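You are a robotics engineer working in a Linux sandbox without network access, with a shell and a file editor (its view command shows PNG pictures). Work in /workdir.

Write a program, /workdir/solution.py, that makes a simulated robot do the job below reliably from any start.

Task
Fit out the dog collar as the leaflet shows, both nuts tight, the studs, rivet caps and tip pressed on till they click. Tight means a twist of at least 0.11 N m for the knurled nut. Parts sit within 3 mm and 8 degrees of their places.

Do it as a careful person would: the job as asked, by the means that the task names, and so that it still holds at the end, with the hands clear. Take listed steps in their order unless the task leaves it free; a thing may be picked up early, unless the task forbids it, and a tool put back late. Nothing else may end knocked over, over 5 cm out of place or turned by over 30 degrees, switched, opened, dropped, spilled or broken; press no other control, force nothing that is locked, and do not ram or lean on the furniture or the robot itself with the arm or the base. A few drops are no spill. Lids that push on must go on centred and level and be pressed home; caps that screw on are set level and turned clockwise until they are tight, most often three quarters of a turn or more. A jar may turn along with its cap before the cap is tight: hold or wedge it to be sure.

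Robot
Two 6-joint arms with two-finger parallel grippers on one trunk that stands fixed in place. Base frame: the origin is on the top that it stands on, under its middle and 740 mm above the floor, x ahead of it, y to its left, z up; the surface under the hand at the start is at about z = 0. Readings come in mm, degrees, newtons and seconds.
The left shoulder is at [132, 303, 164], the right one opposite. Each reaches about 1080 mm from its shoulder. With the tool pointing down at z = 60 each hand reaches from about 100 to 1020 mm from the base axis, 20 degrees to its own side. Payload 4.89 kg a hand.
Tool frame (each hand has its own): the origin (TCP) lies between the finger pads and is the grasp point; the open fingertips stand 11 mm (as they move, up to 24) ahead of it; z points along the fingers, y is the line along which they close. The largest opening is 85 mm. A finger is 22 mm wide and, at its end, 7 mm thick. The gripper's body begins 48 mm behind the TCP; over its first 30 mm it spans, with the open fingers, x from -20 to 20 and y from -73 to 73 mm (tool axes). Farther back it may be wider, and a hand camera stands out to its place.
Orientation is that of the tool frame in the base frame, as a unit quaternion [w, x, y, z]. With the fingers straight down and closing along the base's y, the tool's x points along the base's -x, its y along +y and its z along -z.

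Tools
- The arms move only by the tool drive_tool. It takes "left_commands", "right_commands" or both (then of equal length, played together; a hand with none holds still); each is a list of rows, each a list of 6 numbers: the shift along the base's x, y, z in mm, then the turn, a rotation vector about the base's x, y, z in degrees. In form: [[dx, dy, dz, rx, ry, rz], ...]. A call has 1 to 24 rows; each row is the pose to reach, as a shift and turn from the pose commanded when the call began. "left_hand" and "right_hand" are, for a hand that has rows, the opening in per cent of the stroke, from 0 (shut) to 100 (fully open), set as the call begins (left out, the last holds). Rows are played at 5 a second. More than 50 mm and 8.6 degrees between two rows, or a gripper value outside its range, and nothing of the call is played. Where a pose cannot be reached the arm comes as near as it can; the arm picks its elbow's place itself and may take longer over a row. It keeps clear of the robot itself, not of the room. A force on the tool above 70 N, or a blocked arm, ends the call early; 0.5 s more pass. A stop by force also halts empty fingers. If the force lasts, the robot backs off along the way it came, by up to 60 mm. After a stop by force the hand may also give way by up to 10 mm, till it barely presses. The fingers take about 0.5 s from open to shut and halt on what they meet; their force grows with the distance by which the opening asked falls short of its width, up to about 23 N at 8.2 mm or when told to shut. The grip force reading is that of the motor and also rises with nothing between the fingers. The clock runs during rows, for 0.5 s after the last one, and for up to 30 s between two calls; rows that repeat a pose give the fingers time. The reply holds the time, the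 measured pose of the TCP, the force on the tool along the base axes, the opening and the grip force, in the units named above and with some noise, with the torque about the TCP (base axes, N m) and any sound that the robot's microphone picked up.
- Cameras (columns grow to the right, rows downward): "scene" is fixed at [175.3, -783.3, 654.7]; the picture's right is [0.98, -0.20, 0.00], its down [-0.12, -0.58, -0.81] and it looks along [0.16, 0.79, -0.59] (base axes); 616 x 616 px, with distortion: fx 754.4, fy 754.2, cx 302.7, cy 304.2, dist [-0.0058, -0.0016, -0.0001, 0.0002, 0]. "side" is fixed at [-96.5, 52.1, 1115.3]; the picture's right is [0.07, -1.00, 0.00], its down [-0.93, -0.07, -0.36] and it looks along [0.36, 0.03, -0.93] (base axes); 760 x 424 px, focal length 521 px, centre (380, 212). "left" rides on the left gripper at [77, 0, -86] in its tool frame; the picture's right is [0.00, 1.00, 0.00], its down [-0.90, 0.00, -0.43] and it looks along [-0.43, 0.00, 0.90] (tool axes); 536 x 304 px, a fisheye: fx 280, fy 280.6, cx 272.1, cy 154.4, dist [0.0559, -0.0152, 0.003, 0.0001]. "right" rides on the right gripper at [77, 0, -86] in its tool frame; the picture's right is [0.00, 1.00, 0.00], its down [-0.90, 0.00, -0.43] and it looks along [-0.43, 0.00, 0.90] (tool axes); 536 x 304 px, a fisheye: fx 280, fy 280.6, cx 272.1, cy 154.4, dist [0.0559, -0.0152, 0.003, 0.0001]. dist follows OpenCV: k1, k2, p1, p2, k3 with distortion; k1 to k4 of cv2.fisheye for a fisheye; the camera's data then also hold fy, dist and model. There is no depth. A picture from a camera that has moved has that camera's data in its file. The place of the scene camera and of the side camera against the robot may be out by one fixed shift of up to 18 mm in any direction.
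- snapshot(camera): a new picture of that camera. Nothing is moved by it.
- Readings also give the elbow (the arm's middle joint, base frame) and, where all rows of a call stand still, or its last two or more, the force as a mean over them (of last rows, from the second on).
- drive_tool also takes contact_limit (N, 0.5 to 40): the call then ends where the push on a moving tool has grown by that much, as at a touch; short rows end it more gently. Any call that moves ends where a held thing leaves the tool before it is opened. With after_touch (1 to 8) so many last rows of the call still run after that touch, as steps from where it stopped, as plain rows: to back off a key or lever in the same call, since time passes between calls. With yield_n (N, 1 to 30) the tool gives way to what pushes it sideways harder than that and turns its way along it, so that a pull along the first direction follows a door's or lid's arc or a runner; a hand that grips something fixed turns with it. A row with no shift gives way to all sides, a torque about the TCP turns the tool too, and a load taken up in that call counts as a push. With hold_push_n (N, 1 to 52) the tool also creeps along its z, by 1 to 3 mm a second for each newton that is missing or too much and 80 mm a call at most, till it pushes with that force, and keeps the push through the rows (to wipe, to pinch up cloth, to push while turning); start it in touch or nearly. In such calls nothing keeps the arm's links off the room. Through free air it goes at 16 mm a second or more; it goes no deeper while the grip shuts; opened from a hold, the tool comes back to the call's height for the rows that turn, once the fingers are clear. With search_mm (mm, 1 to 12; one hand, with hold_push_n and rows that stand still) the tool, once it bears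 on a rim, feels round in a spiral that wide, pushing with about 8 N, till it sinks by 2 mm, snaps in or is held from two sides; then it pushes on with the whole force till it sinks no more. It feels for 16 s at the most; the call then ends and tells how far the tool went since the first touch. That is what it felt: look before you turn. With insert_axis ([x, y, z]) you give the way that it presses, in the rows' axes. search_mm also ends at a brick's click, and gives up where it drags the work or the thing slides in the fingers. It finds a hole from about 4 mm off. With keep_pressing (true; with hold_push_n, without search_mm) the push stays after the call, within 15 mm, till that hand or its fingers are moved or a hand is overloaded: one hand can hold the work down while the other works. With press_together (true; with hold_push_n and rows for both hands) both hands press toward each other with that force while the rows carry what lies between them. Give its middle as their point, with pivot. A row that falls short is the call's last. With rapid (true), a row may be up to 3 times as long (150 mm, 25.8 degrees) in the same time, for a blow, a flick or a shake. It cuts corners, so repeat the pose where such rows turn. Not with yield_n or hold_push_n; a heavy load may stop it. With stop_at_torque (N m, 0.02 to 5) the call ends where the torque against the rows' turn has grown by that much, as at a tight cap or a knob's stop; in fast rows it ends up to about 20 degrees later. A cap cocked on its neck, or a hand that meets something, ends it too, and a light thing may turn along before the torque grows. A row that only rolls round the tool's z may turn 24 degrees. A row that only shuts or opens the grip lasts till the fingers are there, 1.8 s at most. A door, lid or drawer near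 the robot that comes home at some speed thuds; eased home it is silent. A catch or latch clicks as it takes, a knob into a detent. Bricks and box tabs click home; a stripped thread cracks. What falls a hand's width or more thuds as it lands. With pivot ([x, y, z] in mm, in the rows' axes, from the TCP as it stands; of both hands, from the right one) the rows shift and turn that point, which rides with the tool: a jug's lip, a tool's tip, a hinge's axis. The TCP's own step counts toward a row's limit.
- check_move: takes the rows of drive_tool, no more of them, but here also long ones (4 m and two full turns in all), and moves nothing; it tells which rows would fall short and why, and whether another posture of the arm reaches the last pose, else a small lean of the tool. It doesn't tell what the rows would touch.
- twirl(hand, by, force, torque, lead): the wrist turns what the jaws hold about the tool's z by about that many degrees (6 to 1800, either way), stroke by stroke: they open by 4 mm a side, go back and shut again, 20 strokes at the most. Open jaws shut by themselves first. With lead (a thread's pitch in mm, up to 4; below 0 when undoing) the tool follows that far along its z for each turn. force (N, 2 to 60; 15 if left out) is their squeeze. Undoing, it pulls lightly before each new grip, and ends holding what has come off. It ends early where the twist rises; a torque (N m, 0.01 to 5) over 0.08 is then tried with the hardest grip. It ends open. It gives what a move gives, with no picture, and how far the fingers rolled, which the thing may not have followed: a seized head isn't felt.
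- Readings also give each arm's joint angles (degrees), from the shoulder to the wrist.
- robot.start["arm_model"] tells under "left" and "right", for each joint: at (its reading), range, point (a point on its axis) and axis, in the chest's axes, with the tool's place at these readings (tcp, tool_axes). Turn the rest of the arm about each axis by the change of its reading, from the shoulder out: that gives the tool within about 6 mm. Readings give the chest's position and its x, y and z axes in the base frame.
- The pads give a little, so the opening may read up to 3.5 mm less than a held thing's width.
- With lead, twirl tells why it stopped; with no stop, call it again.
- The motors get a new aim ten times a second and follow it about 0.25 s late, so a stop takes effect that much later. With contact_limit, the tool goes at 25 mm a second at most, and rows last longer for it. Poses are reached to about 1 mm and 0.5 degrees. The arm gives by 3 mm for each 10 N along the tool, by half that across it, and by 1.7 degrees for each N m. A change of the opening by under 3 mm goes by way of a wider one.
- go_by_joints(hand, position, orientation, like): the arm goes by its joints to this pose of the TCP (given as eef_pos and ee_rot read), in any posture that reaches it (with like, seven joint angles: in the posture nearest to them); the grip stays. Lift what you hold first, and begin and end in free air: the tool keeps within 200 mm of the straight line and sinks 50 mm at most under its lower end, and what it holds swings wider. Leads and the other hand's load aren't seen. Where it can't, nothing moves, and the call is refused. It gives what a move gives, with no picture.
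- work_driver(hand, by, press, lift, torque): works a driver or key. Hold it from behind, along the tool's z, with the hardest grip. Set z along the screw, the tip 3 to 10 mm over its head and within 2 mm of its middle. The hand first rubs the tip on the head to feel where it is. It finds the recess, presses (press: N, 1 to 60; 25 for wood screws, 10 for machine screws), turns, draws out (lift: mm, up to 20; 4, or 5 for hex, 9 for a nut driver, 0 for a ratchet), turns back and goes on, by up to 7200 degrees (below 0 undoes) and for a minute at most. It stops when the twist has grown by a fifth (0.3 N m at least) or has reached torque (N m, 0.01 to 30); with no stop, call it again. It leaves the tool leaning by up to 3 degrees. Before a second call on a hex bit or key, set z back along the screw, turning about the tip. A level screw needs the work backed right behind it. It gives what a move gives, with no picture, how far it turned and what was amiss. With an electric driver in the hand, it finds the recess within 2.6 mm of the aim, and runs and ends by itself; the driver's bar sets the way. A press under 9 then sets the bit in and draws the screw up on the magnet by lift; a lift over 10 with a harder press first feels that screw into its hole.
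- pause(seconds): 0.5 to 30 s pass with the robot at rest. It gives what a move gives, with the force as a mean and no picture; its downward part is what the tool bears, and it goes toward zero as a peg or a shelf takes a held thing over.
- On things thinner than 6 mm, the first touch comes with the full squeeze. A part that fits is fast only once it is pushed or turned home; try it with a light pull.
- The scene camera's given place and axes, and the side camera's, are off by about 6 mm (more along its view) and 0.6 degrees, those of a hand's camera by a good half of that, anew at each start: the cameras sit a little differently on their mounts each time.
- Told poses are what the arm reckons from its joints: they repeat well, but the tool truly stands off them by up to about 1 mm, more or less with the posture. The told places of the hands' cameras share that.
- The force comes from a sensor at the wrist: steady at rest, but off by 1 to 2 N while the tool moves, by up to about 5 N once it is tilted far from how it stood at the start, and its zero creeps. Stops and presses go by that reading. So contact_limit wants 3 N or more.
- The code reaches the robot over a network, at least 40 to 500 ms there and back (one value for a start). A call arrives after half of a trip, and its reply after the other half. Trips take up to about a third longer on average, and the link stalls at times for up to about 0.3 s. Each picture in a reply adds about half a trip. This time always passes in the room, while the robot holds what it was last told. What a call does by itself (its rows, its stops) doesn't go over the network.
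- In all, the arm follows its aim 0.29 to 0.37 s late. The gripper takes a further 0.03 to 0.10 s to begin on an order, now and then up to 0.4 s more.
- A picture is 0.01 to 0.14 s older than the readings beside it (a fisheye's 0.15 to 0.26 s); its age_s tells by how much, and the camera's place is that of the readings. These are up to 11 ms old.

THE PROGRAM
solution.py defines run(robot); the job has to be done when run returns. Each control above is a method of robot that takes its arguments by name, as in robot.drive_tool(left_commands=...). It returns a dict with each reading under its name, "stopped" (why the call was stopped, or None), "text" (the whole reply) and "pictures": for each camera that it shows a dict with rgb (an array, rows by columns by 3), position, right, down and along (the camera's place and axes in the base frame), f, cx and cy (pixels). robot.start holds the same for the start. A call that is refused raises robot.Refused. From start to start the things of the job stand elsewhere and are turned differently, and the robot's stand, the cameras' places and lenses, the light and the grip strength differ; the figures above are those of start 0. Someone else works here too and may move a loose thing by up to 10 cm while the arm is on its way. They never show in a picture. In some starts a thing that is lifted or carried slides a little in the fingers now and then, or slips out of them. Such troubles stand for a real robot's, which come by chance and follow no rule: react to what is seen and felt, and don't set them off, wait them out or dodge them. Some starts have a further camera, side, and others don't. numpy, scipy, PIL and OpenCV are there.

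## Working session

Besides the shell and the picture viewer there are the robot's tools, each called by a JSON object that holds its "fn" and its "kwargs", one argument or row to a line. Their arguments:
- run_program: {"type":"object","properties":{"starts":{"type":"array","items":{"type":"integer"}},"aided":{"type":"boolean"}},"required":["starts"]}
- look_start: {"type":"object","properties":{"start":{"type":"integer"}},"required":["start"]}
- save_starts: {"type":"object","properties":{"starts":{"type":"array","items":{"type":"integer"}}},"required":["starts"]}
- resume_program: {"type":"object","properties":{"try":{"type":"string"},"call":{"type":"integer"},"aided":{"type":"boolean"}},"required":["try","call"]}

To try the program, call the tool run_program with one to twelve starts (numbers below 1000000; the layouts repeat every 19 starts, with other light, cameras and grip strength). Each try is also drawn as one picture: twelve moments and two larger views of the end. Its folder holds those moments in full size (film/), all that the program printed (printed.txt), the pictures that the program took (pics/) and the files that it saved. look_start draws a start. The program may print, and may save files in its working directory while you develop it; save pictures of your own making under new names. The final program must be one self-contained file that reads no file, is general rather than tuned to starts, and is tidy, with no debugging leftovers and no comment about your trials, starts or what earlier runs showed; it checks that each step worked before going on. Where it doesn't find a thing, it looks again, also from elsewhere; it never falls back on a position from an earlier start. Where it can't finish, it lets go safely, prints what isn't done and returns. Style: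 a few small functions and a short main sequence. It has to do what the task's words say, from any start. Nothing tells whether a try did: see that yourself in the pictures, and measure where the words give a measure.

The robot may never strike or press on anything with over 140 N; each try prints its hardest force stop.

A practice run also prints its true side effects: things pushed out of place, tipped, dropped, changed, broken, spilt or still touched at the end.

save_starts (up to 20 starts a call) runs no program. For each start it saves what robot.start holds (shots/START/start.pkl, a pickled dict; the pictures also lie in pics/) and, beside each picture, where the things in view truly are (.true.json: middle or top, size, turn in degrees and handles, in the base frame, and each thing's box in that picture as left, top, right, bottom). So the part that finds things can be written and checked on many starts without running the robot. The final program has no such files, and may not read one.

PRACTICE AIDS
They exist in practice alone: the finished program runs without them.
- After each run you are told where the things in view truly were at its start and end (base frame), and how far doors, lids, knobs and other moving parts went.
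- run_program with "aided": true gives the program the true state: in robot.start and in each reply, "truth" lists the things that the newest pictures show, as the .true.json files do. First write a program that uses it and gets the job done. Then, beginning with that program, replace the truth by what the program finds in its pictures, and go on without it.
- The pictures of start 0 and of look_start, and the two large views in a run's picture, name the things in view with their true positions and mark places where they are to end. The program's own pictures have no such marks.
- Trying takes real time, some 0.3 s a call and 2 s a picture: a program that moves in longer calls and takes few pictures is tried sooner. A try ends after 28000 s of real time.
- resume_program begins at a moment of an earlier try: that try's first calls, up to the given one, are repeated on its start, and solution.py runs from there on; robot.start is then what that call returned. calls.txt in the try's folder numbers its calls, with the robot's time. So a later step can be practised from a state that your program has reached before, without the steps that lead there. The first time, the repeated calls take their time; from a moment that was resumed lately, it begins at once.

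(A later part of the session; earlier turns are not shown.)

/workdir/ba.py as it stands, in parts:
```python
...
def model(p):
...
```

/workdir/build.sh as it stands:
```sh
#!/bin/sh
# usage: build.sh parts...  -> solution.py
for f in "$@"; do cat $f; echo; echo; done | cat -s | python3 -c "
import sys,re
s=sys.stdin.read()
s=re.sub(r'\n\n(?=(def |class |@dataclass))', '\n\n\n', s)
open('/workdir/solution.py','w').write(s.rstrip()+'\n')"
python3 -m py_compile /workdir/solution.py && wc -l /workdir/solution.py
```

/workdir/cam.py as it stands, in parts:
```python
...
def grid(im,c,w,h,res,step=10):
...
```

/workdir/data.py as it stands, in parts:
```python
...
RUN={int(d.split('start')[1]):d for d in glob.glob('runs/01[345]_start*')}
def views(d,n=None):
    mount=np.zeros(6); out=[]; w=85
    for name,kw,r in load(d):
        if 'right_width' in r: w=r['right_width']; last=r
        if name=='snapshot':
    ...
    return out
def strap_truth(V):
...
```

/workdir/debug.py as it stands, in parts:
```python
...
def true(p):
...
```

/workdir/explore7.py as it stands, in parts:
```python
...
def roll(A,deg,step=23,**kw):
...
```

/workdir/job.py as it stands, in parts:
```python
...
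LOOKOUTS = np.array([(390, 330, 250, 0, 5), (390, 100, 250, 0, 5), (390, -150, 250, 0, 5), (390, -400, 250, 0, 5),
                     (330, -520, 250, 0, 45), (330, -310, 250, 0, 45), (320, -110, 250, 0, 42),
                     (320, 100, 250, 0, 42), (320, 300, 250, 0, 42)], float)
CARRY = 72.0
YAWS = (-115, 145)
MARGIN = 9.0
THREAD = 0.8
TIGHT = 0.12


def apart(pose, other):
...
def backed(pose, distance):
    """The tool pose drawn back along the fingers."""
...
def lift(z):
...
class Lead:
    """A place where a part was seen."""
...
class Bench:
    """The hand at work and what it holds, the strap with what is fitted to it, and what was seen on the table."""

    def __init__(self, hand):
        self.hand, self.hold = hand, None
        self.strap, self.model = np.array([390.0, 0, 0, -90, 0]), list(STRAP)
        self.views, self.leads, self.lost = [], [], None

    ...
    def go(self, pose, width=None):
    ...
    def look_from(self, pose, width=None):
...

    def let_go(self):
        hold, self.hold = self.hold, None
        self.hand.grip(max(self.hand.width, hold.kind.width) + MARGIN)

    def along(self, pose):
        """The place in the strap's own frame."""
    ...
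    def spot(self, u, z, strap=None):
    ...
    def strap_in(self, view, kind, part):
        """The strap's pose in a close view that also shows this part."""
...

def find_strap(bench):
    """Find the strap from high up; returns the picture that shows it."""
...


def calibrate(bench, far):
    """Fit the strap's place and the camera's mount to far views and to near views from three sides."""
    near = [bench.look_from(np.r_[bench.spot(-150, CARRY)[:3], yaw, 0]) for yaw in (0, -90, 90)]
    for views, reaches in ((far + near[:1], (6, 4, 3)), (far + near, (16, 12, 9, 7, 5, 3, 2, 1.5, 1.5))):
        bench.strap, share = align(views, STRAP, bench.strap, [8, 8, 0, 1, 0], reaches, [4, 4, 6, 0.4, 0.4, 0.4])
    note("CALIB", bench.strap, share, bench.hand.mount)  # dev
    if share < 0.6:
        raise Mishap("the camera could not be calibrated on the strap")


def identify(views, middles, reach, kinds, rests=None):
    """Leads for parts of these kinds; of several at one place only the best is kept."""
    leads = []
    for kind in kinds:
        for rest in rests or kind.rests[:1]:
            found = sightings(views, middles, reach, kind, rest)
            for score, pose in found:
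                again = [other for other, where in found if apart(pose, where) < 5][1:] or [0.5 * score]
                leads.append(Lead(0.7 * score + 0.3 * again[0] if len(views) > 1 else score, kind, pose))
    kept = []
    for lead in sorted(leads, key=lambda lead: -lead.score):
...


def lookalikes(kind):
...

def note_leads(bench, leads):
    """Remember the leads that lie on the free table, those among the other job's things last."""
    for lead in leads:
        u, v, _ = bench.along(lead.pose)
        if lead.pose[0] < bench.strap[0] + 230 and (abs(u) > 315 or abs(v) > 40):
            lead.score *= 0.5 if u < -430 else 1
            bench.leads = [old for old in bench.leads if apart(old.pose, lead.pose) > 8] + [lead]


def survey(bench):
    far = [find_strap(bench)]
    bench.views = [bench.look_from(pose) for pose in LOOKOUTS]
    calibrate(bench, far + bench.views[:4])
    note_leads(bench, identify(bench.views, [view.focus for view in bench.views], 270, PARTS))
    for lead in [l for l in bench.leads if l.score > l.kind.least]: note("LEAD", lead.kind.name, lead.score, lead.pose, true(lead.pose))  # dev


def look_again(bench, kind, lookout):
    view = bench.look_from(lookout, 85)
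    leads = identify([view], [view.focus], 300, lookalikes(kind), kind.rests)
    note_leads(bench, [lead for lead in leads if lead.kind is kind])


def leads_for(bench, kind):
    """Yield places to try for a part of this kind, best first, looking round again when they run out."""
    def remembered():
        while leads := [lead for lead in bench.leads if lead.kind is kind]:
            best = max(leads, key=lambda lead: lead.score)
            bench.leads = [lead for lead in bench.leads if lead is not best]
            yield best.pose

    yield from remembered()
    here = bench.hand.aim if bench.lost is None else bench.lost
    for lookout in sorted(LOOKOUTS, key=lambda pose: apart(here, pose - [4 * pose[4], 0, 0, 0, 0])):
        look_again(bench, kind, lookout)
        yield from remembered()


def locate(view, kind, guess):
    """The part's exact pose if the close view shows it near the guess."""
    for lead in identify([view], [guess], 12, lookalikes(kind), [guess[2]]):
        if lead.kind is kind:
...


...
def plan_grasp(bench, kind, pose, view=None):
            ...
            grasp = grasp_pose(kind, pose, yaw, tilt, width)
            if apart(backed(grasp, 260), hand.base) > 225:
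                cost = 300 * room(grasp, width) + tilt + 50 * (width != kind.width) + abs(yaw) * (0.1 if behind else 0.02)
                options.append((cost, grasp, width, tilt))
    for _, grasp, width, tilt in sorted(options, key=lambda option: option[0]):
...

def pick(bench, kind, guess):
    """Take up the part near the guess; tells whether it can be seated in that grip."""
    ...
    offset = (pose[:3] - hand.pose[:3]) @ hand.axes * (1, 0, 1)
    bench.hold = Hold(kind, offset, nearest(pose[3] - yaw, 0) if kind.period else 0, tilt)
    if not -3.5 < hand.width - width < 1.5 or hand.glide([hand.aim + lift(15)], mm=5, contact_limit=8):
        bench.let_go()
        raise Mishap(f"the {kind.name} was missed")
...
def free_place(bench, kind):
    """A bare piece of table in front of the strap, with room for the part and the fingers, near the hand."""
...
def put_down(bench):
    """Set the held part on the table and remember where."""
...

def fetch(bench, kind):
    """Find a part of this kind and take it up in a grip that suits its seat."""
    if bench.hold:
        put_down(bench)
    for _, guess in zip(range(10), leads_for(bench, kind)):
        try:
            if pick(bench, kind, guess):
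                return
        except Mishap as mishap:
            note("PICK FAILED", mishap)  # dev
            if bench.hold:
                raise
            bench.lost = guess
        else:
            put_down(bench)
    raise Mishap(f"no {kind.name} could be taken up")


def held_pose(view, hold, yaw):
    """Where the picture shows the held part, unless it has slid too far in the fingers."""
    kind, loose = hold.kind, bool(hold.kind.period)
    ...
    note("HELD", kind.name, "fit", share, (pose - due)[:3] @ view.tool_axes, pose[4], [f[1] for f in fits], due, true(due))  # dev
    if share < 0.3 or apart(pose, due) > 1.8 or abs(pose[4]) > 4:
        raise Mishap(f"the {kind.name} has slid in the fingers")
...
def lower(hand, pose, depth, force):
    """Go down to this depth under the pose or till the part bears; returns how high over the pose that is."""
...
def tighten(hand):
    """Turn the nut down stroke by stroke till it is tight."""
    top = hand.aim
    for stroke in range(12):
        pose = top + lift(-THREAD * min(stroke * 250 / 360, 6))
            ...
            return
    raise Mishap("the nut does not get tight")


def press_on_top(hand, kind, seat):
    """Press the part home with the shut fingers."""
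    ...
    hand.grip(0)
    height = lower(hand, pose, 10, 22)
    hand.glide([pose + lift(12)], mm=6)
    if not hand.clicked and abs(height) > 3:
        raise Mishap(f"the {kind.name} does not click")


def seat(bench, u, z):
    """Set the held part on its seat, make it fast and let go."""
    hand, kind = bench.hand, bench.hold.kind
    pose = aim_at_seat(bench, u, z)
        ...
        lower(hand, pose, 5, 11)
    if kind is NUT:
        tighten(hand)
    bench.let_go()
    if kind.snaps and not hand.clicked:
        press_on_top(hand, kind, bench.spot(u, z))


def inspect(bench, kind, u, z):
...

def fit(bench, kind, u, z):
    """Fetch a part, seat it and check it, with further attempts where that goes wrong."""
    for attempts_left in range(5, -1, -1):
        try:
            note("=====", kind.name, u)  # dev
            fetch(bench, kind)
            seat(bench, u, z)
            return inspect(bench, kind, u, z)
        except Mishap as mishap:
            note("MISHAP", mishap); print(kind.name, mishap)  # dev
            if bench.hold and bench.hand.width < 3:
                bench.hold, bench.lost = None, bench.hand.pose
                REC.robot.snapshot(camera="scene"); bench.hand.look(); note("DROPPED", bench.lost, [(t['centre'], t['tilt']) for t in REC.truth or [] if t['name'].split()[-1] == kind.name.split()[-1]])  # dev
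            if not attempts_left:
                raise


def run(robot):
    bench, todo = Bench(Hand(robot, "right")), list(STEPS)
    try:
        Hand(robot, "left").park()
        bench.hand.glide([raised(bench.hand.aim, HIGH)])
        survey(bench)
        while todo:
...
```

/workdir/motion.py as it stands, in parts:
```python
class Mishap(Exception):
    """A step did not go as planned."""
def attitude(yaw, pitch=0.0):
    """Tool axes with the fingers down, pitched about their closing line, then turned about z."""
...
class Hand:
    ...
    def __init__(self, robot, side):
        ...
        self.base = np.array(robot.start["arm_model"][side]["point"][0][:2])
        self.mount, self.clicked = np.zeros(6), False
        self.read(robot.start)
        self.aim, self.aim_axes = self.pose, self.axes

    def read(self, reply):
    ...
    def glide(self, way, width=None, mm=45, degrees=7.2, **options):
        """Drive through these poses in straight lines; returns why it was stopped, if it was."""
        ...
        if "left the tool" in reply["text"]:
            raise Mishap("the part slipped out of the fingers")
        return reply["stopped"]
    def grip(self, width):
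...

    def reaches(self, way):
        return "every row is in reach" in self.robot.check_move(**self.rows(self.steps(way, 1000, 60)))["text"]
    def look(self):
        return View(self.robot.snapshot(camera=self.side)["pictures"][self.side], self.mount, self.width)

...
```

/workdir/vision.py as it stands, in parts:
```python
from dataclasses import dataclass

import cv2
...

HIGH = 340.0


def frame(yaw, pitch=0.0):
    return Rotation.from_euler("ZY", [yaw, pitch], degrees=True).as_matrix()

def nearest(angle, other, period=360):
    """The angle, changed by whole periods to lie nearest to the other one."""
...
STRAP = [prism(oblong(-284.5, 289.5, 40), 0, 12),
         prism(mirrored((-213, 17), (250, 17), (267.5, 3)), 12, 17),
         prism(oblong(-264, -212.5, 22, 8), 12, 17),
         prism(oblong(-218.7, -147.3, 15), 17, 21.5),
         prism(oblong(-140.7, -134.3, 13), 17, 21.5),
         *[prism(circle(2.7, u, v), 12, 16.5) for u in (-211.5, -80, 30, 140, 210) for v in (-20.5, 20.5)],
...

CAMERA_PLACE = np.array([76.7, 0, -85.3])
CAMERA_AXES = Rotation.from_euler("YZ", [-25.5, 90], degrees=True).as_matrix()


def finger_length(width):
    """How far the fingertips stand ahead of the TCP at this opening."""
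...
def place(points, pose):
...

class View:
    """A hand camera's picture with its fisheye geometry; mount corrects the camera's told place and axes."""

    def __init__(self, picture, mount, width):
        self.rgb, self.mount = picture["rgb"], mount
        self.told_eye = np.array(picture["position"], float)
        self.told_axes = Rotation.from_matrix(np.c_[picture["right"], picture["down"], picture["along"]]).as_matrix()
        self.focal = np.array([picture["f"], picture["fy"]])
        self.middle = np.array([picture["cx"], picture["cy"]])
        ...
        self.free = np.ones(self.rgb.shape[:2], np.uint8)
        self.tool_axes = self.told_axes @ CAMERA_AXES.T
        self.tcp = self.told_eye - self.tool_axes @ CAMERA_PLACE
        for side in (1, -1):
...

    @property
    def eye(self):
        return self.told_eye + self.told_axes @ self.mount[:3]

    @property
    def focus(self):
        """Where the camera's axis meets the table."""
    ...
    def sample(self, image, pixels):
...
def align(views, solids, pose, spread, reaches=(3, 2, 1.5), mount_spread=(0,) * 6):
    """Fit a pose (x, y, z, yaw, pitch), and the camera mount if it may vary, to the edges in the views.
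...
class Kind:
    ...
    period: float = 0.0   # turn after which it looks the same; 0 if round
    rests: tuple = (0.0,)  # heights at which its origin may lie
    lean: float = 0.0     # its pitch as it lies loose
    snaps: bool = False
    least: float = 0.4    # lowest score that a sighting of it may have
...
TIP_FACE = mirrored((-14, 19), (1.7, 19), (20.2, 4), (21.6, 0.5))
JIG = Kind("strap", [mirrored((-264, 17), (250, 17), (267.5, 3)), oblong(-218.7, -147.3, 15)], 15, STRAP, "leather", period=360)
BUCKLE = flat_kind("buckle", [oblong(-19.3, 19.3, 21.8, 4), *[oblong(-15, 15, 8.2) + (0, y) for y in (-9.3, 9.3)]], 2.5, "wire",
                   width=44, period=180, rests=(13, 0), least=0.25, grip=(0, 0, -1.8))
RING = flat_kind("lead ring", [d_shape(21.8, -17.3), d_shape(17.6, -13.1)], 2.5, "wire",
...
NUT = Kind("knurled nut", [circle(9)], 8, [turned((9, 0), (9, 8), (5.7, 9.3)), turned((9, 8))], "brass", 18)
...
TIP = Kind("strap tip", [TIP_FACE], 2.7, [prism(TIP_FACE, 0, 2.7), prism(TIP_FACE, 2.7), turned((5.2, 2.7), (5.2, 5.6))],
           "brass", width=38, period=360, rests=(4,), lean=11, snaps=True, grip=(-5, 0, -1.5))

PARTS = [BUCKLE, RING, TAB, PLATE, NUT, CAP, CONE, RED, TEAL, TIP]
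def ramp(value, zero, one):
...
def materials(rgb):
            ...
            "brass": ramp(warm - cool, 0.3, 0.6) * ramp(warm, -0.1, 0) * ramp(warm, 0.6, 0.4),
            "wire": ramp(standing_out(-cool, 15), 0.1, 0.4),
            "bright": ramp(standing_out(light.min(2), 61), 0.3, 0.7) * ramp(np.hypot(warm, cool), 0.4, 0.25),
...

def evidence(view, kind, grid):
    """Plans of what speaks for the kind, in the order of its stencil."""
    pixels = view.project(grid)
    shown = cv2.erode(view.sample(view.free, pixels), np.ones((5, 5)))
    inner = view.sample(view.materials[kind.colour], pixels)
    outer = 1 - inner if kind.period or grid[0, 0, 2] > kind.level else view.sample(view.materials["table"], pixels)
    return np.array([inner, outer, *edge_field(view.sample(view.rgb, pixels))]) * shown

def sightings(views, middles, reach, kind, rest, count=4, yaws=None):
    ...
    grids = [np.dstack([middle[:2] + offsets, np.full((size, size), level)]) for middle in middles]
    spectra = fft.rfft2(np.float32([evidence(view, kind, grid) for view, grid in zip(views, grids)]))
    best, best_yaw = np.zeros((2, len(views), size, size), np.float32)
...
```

```bash
cd /workdir && cp vision.py vision_v2.py && cp job.py job_v2.py && cp motion.py motion_v2.py && python3 - <<'E'
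import re
s=open('vision.py').read()
def rep(a,b,n=1):
    global s
    assert s.count(a)>=1,a
    s=s.replace(a,b)
rep('''CAMERA_PLACE = np.array([76.7, 0, -85.3])
CAMERA_AXES = Rotation.from_euler("YZ", [-25.5, 90], degrees=True).as_matrix()


''','')
rep('''class View:
    """A hand camera's picture with its fisheye geometry; mount corrects the camera's told place and axes."""

    def __init__(self, picture, mount, width):
        self.rgb, self.mount = picture["rgb"], mount
        self.told_eye = np.array(picture["position"], float)
        self.told_axes = Rotation.from_matrix(np.c_[picture["right"], picture["down"], picture["along"]]).as_matrix()
''','''def camera_axes(picture):
    return Rotation.from_matrix(np.c_[picture["right"], picture["down"], picture["along"]]).as_matrix()


class Camera:
    """A hand camera's told place and axes in the tool frame; mount (a shift and a turn) corrects them."""

    def __init__(self, picture, tcp, tool_axes):
        self.place = (picture["position"] - tcp) @ tool_axes
        self.axes = tool_axes.T @ camera_axes(picture)
        self.mount = np.zeros(6)


class View:
    """A hand camera's picture with its fisheye geometry and the parts of it that the fingers leave free."""

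    def __init__(self, picture, camera, width):
        self.rgb, self.mount = picture["rgb"], camera.mount
        self.told_eye, self.told_axes = np.array(picture["position"], float), camera_axes(picture)
''')
rep('''        self.tool_axes = self.told_axes @ CAMERA_AXES.T
        self.tcp = self.told_eye - self.tool_axes @ CAMERA_PLACE''','''        self.tool_axes = self.told_axes @ camera.axes.T
        self.tcp = self.told_eye - self.tool_axes @ camera.place''')
rep('''    rests: tuple = (0.0,)  # heights at which its origin may lie
    lean: float = 0.0     # its pitch as it lies loose
''','''    floor: float = 0.0    # height of what it usually lies on
    stand: float = 0.0    # height of its origin over that
    lean: float = 0.0     # its pitch as it lies loose
''')
rep('rests=(13, 0), least=0.25,','floor=13,')
rep('rests=(13, 0),','floor=13,')
rep('rests=(4,),','stand=4,')
rep('15, STRAP, "leather"','3, STRAP, "leather"')
rep('ramp(standing_out(-cool, 15), 0.1, 0.4)','ramp(standing_out(light[..., 1] - 2 * cool, 11), 0.1, 0.35)')
rep('''def evidence(view, kind, grid):
    """Plans of what speaks for the kind, in the order of its stencil."""''','''def evidence(view, kind, grid, on_table):
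    """Plans of what speaks for the kind, in the order of its stencil."""''')
rep('''    inner = view.sample(view.materials[kind.colour], pixels)
    outer = 1 - inner if kind.period or grid[0, 0, 2] > kind.level else view.sample(view.materials["table"], pixels)
''','''    inner, table = (view.sample(view.materials[name], pixels) for name in (kind.colour, "table"))
    outer = table if on_table else (1 - inner) * (1 - 0.5 * table)
''')
rep('[evidence(view, kind, grid) for','[evidence(view, kind, grid, rest == kind.stand) for')
open('vision.py','w').write(s)

s=open('motion.py').read()
rep('''        self.mount, self.clicked = np.zeros(6), False
        self.read(robot.start)
''','''        self.hold, self.clicked = None, False
        self.read(robot.start)
        self.camera = Camera(robot.start["pictures"][side], self.pose[:3], self.axes)
''')
rep('self.side], self.mount, self.width)','self.side], self.camera, self.width)')
rep('''            raise Mishap("the part slipped''','''            self.hold = None
            raise Mishap("the part slipped''')
open('motion.py','w').write(s)

s=open('data.py').read()
rep("mount=np.zeros(6); out=[]; w=85","out=[]; w=85")
rep("        if 'right_width' in r:","        if name=='start': mount=Camera(r['pictures']['right'],np.array(r['right_eef_pos']),Rotation.from_quat(np.roll(r['right_ee_rot'],-1)).as_matrix())\n        if 'right_width' in r:")
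open('data.py','w').write(s)
E
cat > t_cal.py <<'E'
from data import *
from itertools import product
from multiprocessing import Pool
def find(view):
    fits = [align([view], STRAP, pose * (1, 1, 0, 1, 1), [20, 20, 0, 3, 0], (6, 4, 3, 2))
            for _, pose in sightings([view], [view.focus], 350, JIG, 12)]
    return max(fits, key=lambda fit: fit[1])
def calibrate(far, near, strap):
    mount = far[0].mount
    strap, _ = align(far + near[:1], STRAP, strap, [8, 8, 0, 1, 0], (6, 4, 3), [0, 0, 6, 0.4, 0.4, 0.4])
    first, fits = mount.copy(), []
    for shift in product((0, -7, 7), repeat=2):
        mount[:] = first + np.r_[shift, 0, 0, 0, 0]
        guess = strap + np.r_[near[0].told_axes[:2, :2] @ shift, 0, 0, 0]
        pose, share = align(near, STRAP, guess, [8, 8, 0, 1, 0], (12, 9, 7, 5, 3, 2), [4, 4, 3, 0.2, 0.2, 0.2])
        fits.append((share, pose, mount.copy()))
    _, strap, mount[:] = max(fits, key=lambda fit: fit[0])
    strap, share = align(far + near, STRAP, strap, [8, 8, 0, 1, 0], (3, 2, 1.5, 1.5), [4, 4, 6, 0.4, 0.4, 0.4])
    return strap, share, np.sort([f[0] for f in fits])[::-1]
def one(a):
    d,seed=a
    V=views(d,13); T=strap_truth(V)
    e=np.random.default_rng(seed).normal(0,[4,4,4,.3,.3,.3])*(seed>0)
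    for v in V:
        v.told_eye=v.told_eye+v.told_axes@e[:3]; v.told_axes=v.told_axes@Rotation.from_rotvec(e[3:],degrees=True).as_matrix()
    p,s0=find(V[0]); p[3]=nearest(p[3],0); t=time.process_time()
    near=sorted(V[10:13],key=lambda v:abs(v.tool_axes[0,1]))
    strap,share,f=calibrate(V[:5],near,p)
    return f"{d[5:]} {s0:.2f} err {(strap-T)[[0,1,3]]} {share:.2f} {V[0].mount[:3]} {f[[0,1,2,4,8]]} {time.process_time()-t:.0f}s"
if __name__=='__main__':
    D=sorted(glob.glob('runs/019_start*'))
    for l in Pool(2).map(one,[(d,0) for d in D]+[(d,k+1) for k,d in enumerate(D)]): print(l)
E
time OMP_NUM_THREADS=1 python3 t_cal.py
```

```text
019_start101 0.80 err [-0.55 -0.35 -0.06] 0.77 [ 2.16  1.59 -1.07] [0.71 0.71 0.71 0.47 0.45] 3s
019_start102 0.82 err [ 1.3   0.12 -0.01] 0.77 [-1.06 -2.44  2.98] [0.68 0.67 0.67 0.47 0.37] 3s
019_start103 0.82 err [ 0.55 -0.05 -0.  ] 0.82 [-0.95  0.49  2.56] [0.69 0.69 0.69 0.55 0.48] 3s
019_start104 0.86 err [-0.45  0.33 -0.02] 0.79 [ 1.91 -2.88 -1.69] [0.72 0.71 0.71 0.5  0.41] 3s
019_start105 0.70 err [-0.16  0.37 -0.02] 0.81 [-1.51  6.06 -5.23] [0.72 0.72 0.72 0.52 0.44] 3s
019_start106 0.83 err [-0.08 -0.59 -0.06] 0.76 [3.51 0.51 2.61] [0.68 0.68 0.48 0.46 0.36] 3s
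019_start107 0.68 err [-0.14 -0.27 -0.02] 0.80 [ 1.22 -0.92 -6.93] [0.73 0.73 0.73 0.54 0.45] 3s
019_start108 0.86 err [-0.36  0.49  0.06] 0.81 [ 0.44 -0.4   0.23] [0.67 0.67 0.67 0.67 0.44] 3s
019_start109 0.79 err [ 0.27 -0.52 -0.02] 0.82 [ 2.04 -2.62 -5.16] [0.69 0.69 0.69 0.47 0.45] 3s
019_start110 0.71 err [0.79 0.64 0.13] 0.75 [ 2.    0.99 -6.19] [0.69 0.69 0.69 0.49 0.4 ] 3s
019_start111 0.70 err [ 0.07 -0.1  -0.13] 0.77 [ 0.14  2.14 -6.31] [0.69 0.69 0.54 0.46 0.34] 3s
019_start112 0.63 err [-0.25 -0.17  0.01] 0.77 [0.37 0.33 6.99] [0.7  0.7  0.52 0.48 0.31] 3s
019_start101 0.78 err [-0.55 -0.35 -0.06] 0.77 [ 0.79 -1.68 -2.4 ] [0.71 0.71 0.71 0.5  0.43] 3s
019_start102 0.82 err [ 1.3   0.13 -0.01] 0.76 [-1.87 -0.41  4.61] [0.67 0.67 0.67 0.47 0.38] 3s
019_start103 0.85 err [ 0.56 -0.06 -0.  ] 0.82 [-9.12 10.7   0.95] [0.69 0.51 0.5  0.49 0.4 ] 3s
019_start104 0.68 err [-0.45  0.33 -0.02] 0.79 [ 4.45 -2.21 -8.37] [0.72 0.71 0.71 0.51 0.41] 3s
019_start105 0.67 err [-0.16  0.36 -0.02] 0.81 [ 1.73 11.34 -4.25] [0.72 0.53 0.53 0.5  0.43] 3s
019_start106 0.58 err [-0.08 -0.59 -0.06] 0.76 [-0.82 -6.6  12.81] [0.68 0.68 0.48 0.46 0.39] 3s
019_start107 0.76 err [-0.14 -0.27 -0.02] 0.80 [ 1.21 -2.09 -5.85] [0.73 0.73 0.73 0.5  0.46] 3s
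019_start108 0.77 err [-0.36  0.49  0.06] 0.81 [7.46 4.94 5.59] [0.67 0.67 0.67 0.45 0.36] 3s
019_start109 0.85 err [ 0.27 -0.52 -0.02] 0.82 [ 5.25 -3.58  1.51] [0.69 0.69 0.69 0.47 0.36] 3s
019_start110 0.82 err [0.79 0.64 0.13] 0.75 [ 6.42  3.89 -3.07] [0.7  0.69 0.69 0.48 0.4 ] 3s
019_start111 0.56 err [ 0.07 -0.1  -0.13] 0.77 [ -0.    -3.27 -11.21] [0.69 0.69 0.47 0.45 0.36] 3s
019_start112 0.67 err [-0.25 -0.17  0.01] 0.77 [ 0.38 -3.84  4.04] [0.71 0.71 0.52 0.47 0.4 ] 3s
real	0m55.808s
user	1m50.276s
sys	0m0.374s
```

```bash
cd /workdir && cat > t_find.py <<'E'
from data import *
from multiprocessing import Pool
def one(a):
    d,seed=a
    V=views(d,10); T=strap_truth(V); view=V[0]
    e=np.random.default_rng(seed).normal(0,[3,3,4,.3,.3,.3])
    view.told_eye=view.told_eye+view.told_axes@e[:3]; view.told_axes=view.told_axes@Rotation.from_rotvec(e[3:],degrees=True).as_matrix()
    fits = [align([view], STRAP, pose * (1, 1, 0, 1, 1), [20, 20, 10, 3, 0], (6, 4, 3, 2)) for _, pose in sightings([view], [view.focus], 350, JIG, 12)]
    ok=lambda p: np.hypot(*(p-T)[:2])<20 and abs(nearest(p[3]-T[3],0))<3
    return max([s for p,s in fits if ok(p)],default=0), max([s for p,s in fits if not ok(p)],default=0)
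if __name__=='__main__':
    D=sorted(glob.glob('runs/019_start*'))+list(RUN.values())
    R=np.array(Pool(2).map(one,[(d,k+1) for k,d in enumerate(D)])); print(np.sort(R[:,0]),np.sort(R[:,1]),np.sort(R[:,0]-R[:,1])[:5])
E
time OMP_NUM_THREADS=1 python3 t_find.py
```

```text
[0.77 0.81 0.81 0.81 0.82 0.82 0.82 0.83 0.83 0.83 0.83 0.84 0.84 0.85 0.85 0.85 0.85 0.85 0.85 0.86 0.86 0.88 0.88 0.88 0.88 0.88 0.88 0.89 0.89 0.9  0.9 ] [0.39 0.47 0.47 0.48 0.49 0.49 0.5  0.5  0.51 0.51 0.51 0.51 0.52 0.52 0.52 0.52 0.53 0.53 0.53 0.54 0.54 0.54 0.54 0.54 0.54 0.56 0.56 0.56 0.56 0.56 0.58] [0.26 0.27 0.27 0.28 0.29]
real	0m21.082s
user	0m40.451s
sys	0m0.563s
```

```bash
cd /workdir && python3 - <<'E'
s=open('job.py').read()
def rep(a,b):
    global s
    assert s.count(a)>=1,a
    s=s.replace(a,b)
def func(name,new):
    global s
    import re
    m=re.search(r'^def '+name+r'\(.*?(?=^\n\n(def |class |@)|\Z)',s,re.S|re.M); assert m,name
    s=s[:m.start()]+new.strip('\n')+'\n'+s[m.end():]
rep('CARRY = 72.0\n','FLOORS = (0, 5, 13)  # the table, the floor of the parts rest, and its blocks or the jig\nCARRY = 72.0\n')
rep('''    """The hand at work and what it holds, the strap with what is fitted to it, and what was seen on the table."""''','''    """The hand at work, the strap with what is fitted to it, and what was seen on the table."""''')
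rep('self.hand, self.hold = hand, None','self.hand, self.attempt = hand, 0')
rep('self.views, self.leads, self.lost = [], [], None','self.views, self.leads = [], []')
rep('''    def let_go(self):
        hold, self.hold = self.hold, None
        self.hand.grip(max(self.hand.width, hold.kind.width) + MARGIN)

''','''    @property
    def variation(self):
        """0, 1 or -1: further attempts at a step look and approach from other sides."""
        return (self.attempt + 1) % 3 - 1

''')
rep('MARGIN = 9.0\n','')
func('find_strap','''
def find_strap(view):
    """The strap's rough pose in a picture from high up, and how well the picture bears it out."""
    fits = [align([view], STRAP, pose * (1, 1, 0, 1, 1), [20, 20, 10, 3, 0], (6, 4, 3, 2))
            for _, pose in sightings([view], [view.focus], 350, JIG, 12)]
    pose, share = max(fits, key=lambda fit: fit[1])
    return np.r_[pose[:2], 0, nearest(pose[3], 0), 0], share
''')
func('calibrate','''
def calibrate(bench, far):
    """Fit the strap's place and the camera's mount to far views and to near views from three sides."""
    near = [bench.look_from(np.r_[bench.spot(-150, CARRY)[:3], yaw, 0]) for yaw in (0, -90, 90)]
    mount, spread, fits = bench.hand.camera.mount, [8, 8, 0, 1, 0], []
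    rough, _ = align(far + near[:1], STRAP, bench.strap, spread, (6, 4, 3), [0, 0, 6, 0.4, 0.4, 0.4])
    for shift, first in product(product((0, -7, 7), repeat=2), [mount.copy()]):
        mount[:] = first + np.r_[shift, 0, 0, 0, 0]
        guess = rough + np.r_[near[0].told_axes[:2, :2] @ shift, 0, 0, 0]
        fits.append((*align(near, STRAP, guess, spread, (12, 9, 7, 5, 3, 2), [4, 4, 3, 0.2, 0.2, 0.2]), mount.copy()))
    strap, share, mount[:] = max(fits, key=lambda fit: fit[1])
    bench.strap, _ = align(far + near, STRAP, strap, spread, (3, 2, 1.5, 1.5), [4, 4, 6, 0.4, 0.4, 0.4])
    note("CALIB", bench.strap, share, mount)  # dev
    return share > 0.57
''')
rep('''    for shift, first in product(product((0, -7, 7), repeat=2), [mount.copy()]):
''','''    first = mount.copy()
    for shift in product((0, -7, 7), repeat=2):
''')
rep('def identify(views, middles, reach, kinds, rests=None):','def identify(views, middles, reach, kinds, floor=None):')
rep('''        for rest in rests or kind.rests[:1]:
            found = sightings(views, middles, reach, kind, rest)
            for score, pose in found:
                again = [other for other, where in found if apart(pose, where) < 5][1:] or [0.5 * score]
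                leads.append(Lead(0.7 * score + 0.3 * again[0] if len(views) > 1 else score, kind, pose))
''','''        found = sightings(views, middles, reach, kind, kind.stand + (kind.floor if floor is None else floor))
        for score, pose in found:
            again = [other for other, where in found if apart(pose, where) < 5][1:] or [0.5 * score]
            leads.append(Lead(0.7 * score + 0.3 * again[0] if len(views) > 1 else score, kind, pose))
''')
func('note_leads','''
def note_leads(bench, leads):
    """Remember the leads where a loose part can lie; those in unusual places count for less."""
    for lead in leads:
        u, v, z = bench.along(lead.pose)
        floor = z - lead.kind.stand
        on_jig = abs(u) < 290 and abs(v) < 40
        on_robot = min(apart(lead.pose, column) for column in COLUMNS) < 70
        if on_robot or v > 230 or on_jig and (floor < 12 or abs(v) < 12):
            continue
        if u < -430 or on_jig or floor not in (0, lead.kind.floor):
            lead.score *= 0.6
        bench.leads = [old for old in bench.leads if apart(old.pose, lead.pose) > 8 or old.pose[2] != z] + [lead]
''')
rep('CARRY = 72.0\n','COLUMNS = ((0, 0), (60, 420), (60, -420))\nCARRY = 72.0\n')
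func('survey','''
def survey(bench):
    """Find the strap, calibrate the camera on it and look over the table for the parts."""
    for y in (20, -200, 220):
        bench.hand.camera.mount[:] = 0
        high = bench.look_from(np.array([390, y, HIGH, 0, 10]), 85)
        bench.strap, share = find_strap(high)
        if share > 0.66:
            bench.views = [bench.look_from(pose) for pose in LOOKOUTS]
            if calibrate(bench, [high] + bench.views[:4]):
                note_leads(bench, identify(bench.views, [view.focus for view in bench.views], 270, PARTS))
                for lead in [l for l in bench.leads if l.score > l.kind.least]: note("LEAD", lead.kind.name, lead.score, lead.pose, true(lead.pose))  # dev
                return
    raise Mishap("the strap was not found")
''')
func('look_again','''
def look_again(bench, kind, lookout):
    view = bench.look_from(lookout + (0, 70 * bench.variation, 0, 0, 0), 85)
    for floor in FLOORS:
        leads = identify([view], [view.focus], 300, lookalikes(kind), floor)
        note_leads(bench, [lead for lead in leads if lead.kind is kind])
    note("AGAIN", [f"{l.score:.2f} {l.pose[:3].round()}" for l in bench.leads if l.kind is kind])  # dev
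''')
func('leads_for','''
def leads_for(bench, kind):
    """Yield places to try for a part of this kind: good leads, then those from a new look round, then weak ones."""
    def remembered(least):
        while leads := [lead for lead in bench.leads if lead.kind is kind and lead.score > least]:
            best = max(leads, key=lambda lead: lead.score)
            bench.leads = [lead for lead in bench.leads if lead is not best]
            yield best.pose

    yield from remembered(kind.least + 0.1)
    for lookout in sorted(LOOKOUTS, key=lambda pose: apart(bench.hand.aim, pose - [4 * pose[4], 0, 0, 0, 0])):
        look_again(bench, kind, lookout)
        yield from remembered(kind.least + 0.1)
    yield from remembered(0)
''')
rep('lookalikes(kind), [guess[2]]):','lookalikes(kind), guess[2] - kind.stand):')
rep('''            if apart(backed(grasp, 260), hand.base) > 225:
                cost = 300 * room(grasp, width) + tilt + 50 * (width != kind.width) + abs(yaw) * (0.1 if behind else 0.02)
''','''            eye = backed(grasp, 95)[:3] + attitude(*grasp[3:]) @ hand.camera.place
            if apart(backed(grasp, 260), hand.base) > 225 and apart(eye, COLUMNS[0]) > 90:
                askew = 0.1 * abs(yaw - 30 * bench.variation) if behind else 0.02 * abs(yaw - 75 * bench.variation)
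                cost = 300 * room(grasp, width) + tilt + 50 * (width != kind.width) + askew
''')
rep('bench.hold','hand.hold'); rep('bench.let_go()','hand.let_go()')
rep('    hand, hold, kind = bench.hand, hand.hold, hand.hold.kind\n    origin = np.r_[free_place(bench, kind)[:2], kind.rests[-1]]','    hand, hold, kind = bench.hand, bench.hand.hold, bench.hand.hold.kind\n    origin = np.r_[free_place(bench, kind)[:2], kind.stand]')
func('fetch','''
def fetch(bench, kind):
    """Find a part of this kind and take it up in a grip that suits its seat."""
    if bench.hand.hold:
        put_down(bench)
    for guess in islice(leads_for(bench, kind), 10):
        try:
            if pick(bench, kind, guess):
                return
        except Mishap as mishap:  # dev
            note("PICK FAILED", mishap, guess)  # dev
            continue  # dev
        except Mishap:
            continue
        put_down(bench)
    raise Mishap(f"no {kind.name} could be taken up")
''')
rep('def held_pose(view, hold, yaw):','def held_pose(view, hold, yaw, slack):')
rep('if share < 0.3 or apart(pose, due) > 1.8 or abs(pose[4]) > 4:','if share < 0.3 or apart(pose, due) > 1.8 + slack or abs(pose[4]) > 4 + slack:')
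rep('hold, kind = hand.hold, hand.hold.kind\n    yaw = nearest','hold, kind = bench.hand.hold, bench.hand.hold.kind\n    yaw = nearest')
rep('held_pose(view, hold, yaw)\n','held_pose(view, hold, yaw, 0.5 * bench.attempt)\n')
rep('''    """Turn the nut down stroke by stroke till it is tight."""''','''    """Turn the nut down stroke by stroke; tells whether it got tight."""''')
rep('for stroke in range(12):','for stroke in range(16):')
rep('''            return
    raise Mishap("the nut does not get tight")''','''            return True
    print("A nut does not show the twist that is asked for.")
    return False''')
rep('''    height = lower(hand, pose, 10, 22)
    hand.glide([pose + lift(12)], mm=6)
    if not hand.clicked and abs(height) > 3:
        raise Mishap(f"the {kind.name} does not click")
''','''    lower(hand, pose, 10, 22)
    hand.glide([pose + lift(12)], mm=6)
''')
rep('''    """Set the held part on its seat, make it fast and let go."""
    hand, kind = bench.hand, hand.hold.kind''','''    """Set the held part on its seat and let go; tells whether it has clicked home or is screwed tight."""
    hand, kind = bench.hand, bench.hand.hold.kind''')
rep('''    if kind is NUT:
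        tighten(hand)
''','''    tight = kind is NUT and tighten(hand)
''')
rep('''        press_on_top(hand, kind, bench.spot(u, z))
''','''        press_on_top(hand, kind, bench.spot(u, z))
    return hand.clicked if kind.snaps else tight
''')
func('inspect','''
def inspect(bench, kind, u, z, fast):
    """Check in a picture that a part which is not fast lies in its place; add the part to the strap's model."""
    bench.hand.glide([bench.hand.aim + lift(10)], mm=5)
    view = bench.look_from(backed(bench.hand.aim, 40))
    due = bench.spot(u, z - 6 * THREAD * (kind is NUT))
    if kind.colour == "wire":
        share, pose = sightings([view], [due], 8, kind, z, 1, list(due[3] + np.arange(-12, 13, 2)))[0]
    else:
        pose, share = align([view], kind.solids, due, [1.5, 1.5, 0, 2 * bool(kind.period), 0], (4, 3, 2, 1.5))
    due = bench.spot(u, due[2], bench.strap_in(view, kind, pose))
    note("SEATED", kind.name, fast, share, (pose - due)[[0, 1, 3]], due, true(due))  # dev
    placed = share > 0.4 and apart(pose, due) < (1.5 if kind is NUT else 2.5) and abs(pose[3] - due[3]) < 7
    if not fast and (kind.snaps or not placed):
        bench.leads.append(Lead(2, kind, np.r_[pose[:2], z, pose[3:]]))
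        raise Mishap(f"the {kind.name} is not in its place")
    bench.model += [place(solid, np.r_[bench.along(pose), pose[3] - bench.strap[3], 0]) for solid in kind.solids]
''')
func('fit','''
def fit(bench, kind, u, z):
    """Fetch a part, seat it and check it, with further attempts where that goes wrong."""
    for bench.attempt in range(ATTEMPTS):
        try:
            note("=====", kind.name, u)  # dev
            fetch(bench, kind)
            return inspect(bench, kind, u, z, seat(bench, u, z))
        except Mishap as mishap:
            note("MISHAP", mishap); print(kind.name, mishap)  # dev
            if "slipped" in str(mishap): REC.robot.snapshot(camera="scene"); bench.hand.look(); note("DROPPED", bench.hand.pose, str([(t['centre'], t['tilt']) for t in REC.truth or [] if t['name'].split()[-1] == kind.name.split()[-1]]))  # dev
            trouble = mishap
    raise trouble


def withdraw(bench):
    """Set down what is still held and take the hand clear."""
    with suppress(Mishap):
        if bench.hand.hold:
            put_down(bench)
    with suppress(Mishap):
        bench.go(np.array([330, 0, 250, 0, 0.0]))
''')
rep('''    if hand.hold:
        put_down(bench)
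    bench.go(np.array([330, 0, 250, 0, 0.0]))''','''    withdraw(bench)''')
rep('TIGHT = 0.12\n','TIGHT = 0.12\nATTEMPTS = 6\n')
open('job.py','w').write(s)

s=open('motion.py').read()
rep('''    def reaches(self''','''    def let_go(self):
        hold, self.hold = self.hold, None
        self.grip(max(self.width, hold.kind.width) + MARGIN)

    def reaches(self''')
s='HIGH = 340.0\nMARGIN = 9.0\n\n\n'+s
open('motion.py','w').write(s)
s=open('vision.py').read()
rep('from dataclasses import dataclass\n','from contextlib import suppress\nfrom dataclasses import dataclass\nfrom itertools import islice, product\n')
rep('HIGH = 340.0\n\n\n','\n')
open('vision.py','w').write(s)
E
./build.sh vision.py motion.py job.py debug.py; python3 -m pyflakes solution.py 2>/dev/null | head; grep -n "hand.hold\|\.lost\|rests\|\.mount" job.py
cat > t_id.py <<'E'
from data import *
from multiprocessing import Pool
exec(open('solution.py').read().split('import pickle as _pk')[0])
import t_cal
note=lambda *a:None
TN={'red stud':'stone stud','teal stud':'stone stud'}
def one(d):
    V=views(d,13); T={(t['name'],*t['centre']):t for v in V[1:10] for t in v.truth}.values()
    b=Bench(None); b.strap=t_cal.calibrate(V[:5],sorted(V[10:13],key=lambda v:abs(v.tool_axes[0,1])),find_strap(V[0])[0])[0]; V=V[:10]
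    note_leads(b,identify(V[1:],[v.focus for v in V[1:]],270,PARTS)); o=[]; hit=set()
    for l in b.leads:
        t=min(T,key=lambda t:apart(t['centre'],l.pose))
        if apart(t['centre'],l.pose)<8 and t['name']==TN.get(l.kind.name,l.kind.name): hit.add(id(t)); o+=[f'low {l.kind.name[:4]} {l.score:.2f}'] if l.score<l.kind.least+.1 else []
        elif l.score>l.kind.least+.1: o.append(f'FALSE {l.kind.name[:4]} {l.score:.2f} {l.pose[:2].round()}')
    return f"{d[5:]} {len(b.leads)} {o} {[(t['name'],t['centre']) for t in T if id(t) not in hit and t['name'] in [TN.get(k.name,k.name) for k in PARTS]]}"
if __name__=='__main__':
    for l in Pool(2).map(one,sorted(glob.glob('runs/019_start*'))+[RUN[k] for k in (0,1,2,3,4,5,18) if k in RUN]): print(l)
E
time OMP_NUM_THREADS=1 python3 t_id.py
```

```text
936 /workdir/solution.py
112:    mount, spread, fits = bench.hand.camera.mount, [8, 8, 0, 1, 0], []
161:        bench.hand.camera.mount[:] = 0
282:    hand.hold = Hold(kind, offset, nearest(pose[3] - yaw, 0) if kind.period else 0, tilt)
304:    hand, hold, kind = bench.hand, bench.hand.hold, bench.hand.hold.kind
317:    if bench.hand.hold:
347:    hold, kind = bench.hand.hold, bench.hand.hold.kind
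402:    hand, kind = bench.hand, bench.hand.hold.kind
455:        if bench.hand.hold:
019_start101 27 ['FALSE cone 0.50 [284. 529.]', 'FALSE cone 0.34 [285. 360.]', 'low rive 0.47', 'FALSE cone 0.35 [ 389. -549.]', 'FALSE cone 0.30 [390.  50.]'] []
019_start102 27 ['low rive 0.44', 'FALSE cone 0.31 [ 391. -450.]'] []
019_start103 32 ['FALSE cone 0.35 [295. 345.]', 'FALSE cone 0.32 [ 292. -248.]'] []
019_start104 30 ['low rive 0.47', 'low rive 0.30'] []
019_start105 32 ['FALSE cone 0.33 [285. 559.]', 'FALSE cone 0.31 [ 531. -139.]', 'FALSE cone 0.30 [393. 247.]'] []
019_start106 29 ['FALSE cone 0.39 [ 388. -300.]', 'FALSE cone 0.31 [394. 295.]'] []
019_start107 24 ['FALSE cone 0.31 [394. 296.]', 'FALSE cone 0.30 [ 391. -299.]'] []
019_start108 30 ['low rive 0.38', 'FALSE cone 0.36 [ 291. -247.]', 'FALSE cone 0.36 [290. 351.]'] []
019_start109 33 ['FALSE cone 0.36 [ 340. -300.]', 'FALSE cone 0.36 [340. 300.]'] []
019_start110 36 [] []
019_start111 25 ['low stra 0.46', 'low lead 0.44', 'low cove 0.35', 'FALSE cone 0.34 [286. 559.]', 'low buck 0.30', 'FALSE cone 0.36 [391. 250.]'] []
019_start112 26 ['FALSE cone 0.32 [284. 558.]'] []
015_start0 29 ['FALSE cone 0.32 [ 341. -250.]', 'FALSE cone 0.30 [341. 347.]'] []
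013_start1 30 ['low buck 0.50', 'low stra 0.49', 'low cove 0.46', 'FALSE cone 0.33 [343. 347.]', 'FALSE cone 0.32 [ 99. 479.]', 'FALSE cone 0.30 [ 340. -251.]'] []
014_start2 24 ['FALSE cone 0.34 [285. 558.]'] []
014_start3 31 ['low cove 0.46', 'low lead 0.43', 'low stra 0.42', 'low buck 0.41', 'FALSE cone 0.32 [390. 349.]'] []
014_start4 29 [] []
014_start5 32 ['FALSE cone 0.37 [ 291. -249.]'] []
013_start18 28 [] []
real	3m25.894s
user	5m46.922s
sys	0m42.398s
```

```bash
cd /workdir && python3 - <<'E'
s=open('job.py').read()
def rep(a,b):
    global s
    assert s.count(a)>=1,a
    s=s.replace(a,b)
rep('''        u, v, z = bench.along(lead.pose)
        floor = z - lead.kind.stand
        on_jig = abs(u) < 290 and abs(v) < 40''','''        (u, v, _), floor = bench.along(lead.pose), lead.pose[2] - lead.kind.stand
        on_jig = abs(u) < 315 and abs(v) < 40''')
rep('''[old for old in bench.leads if apart(old.pose, lead.pose) > 8 or old.pose[2] != z] + [lead]''','''[old for old in bench.leads if np.linalg.norm((old.pose - lead.pose)[:3]) > 4.5] + [lead]''')
open('job.py','w').write(s)
E
./build.sh vision.py motion.py job.py debug.py
```

```text
935 /workdir/solution.py
```

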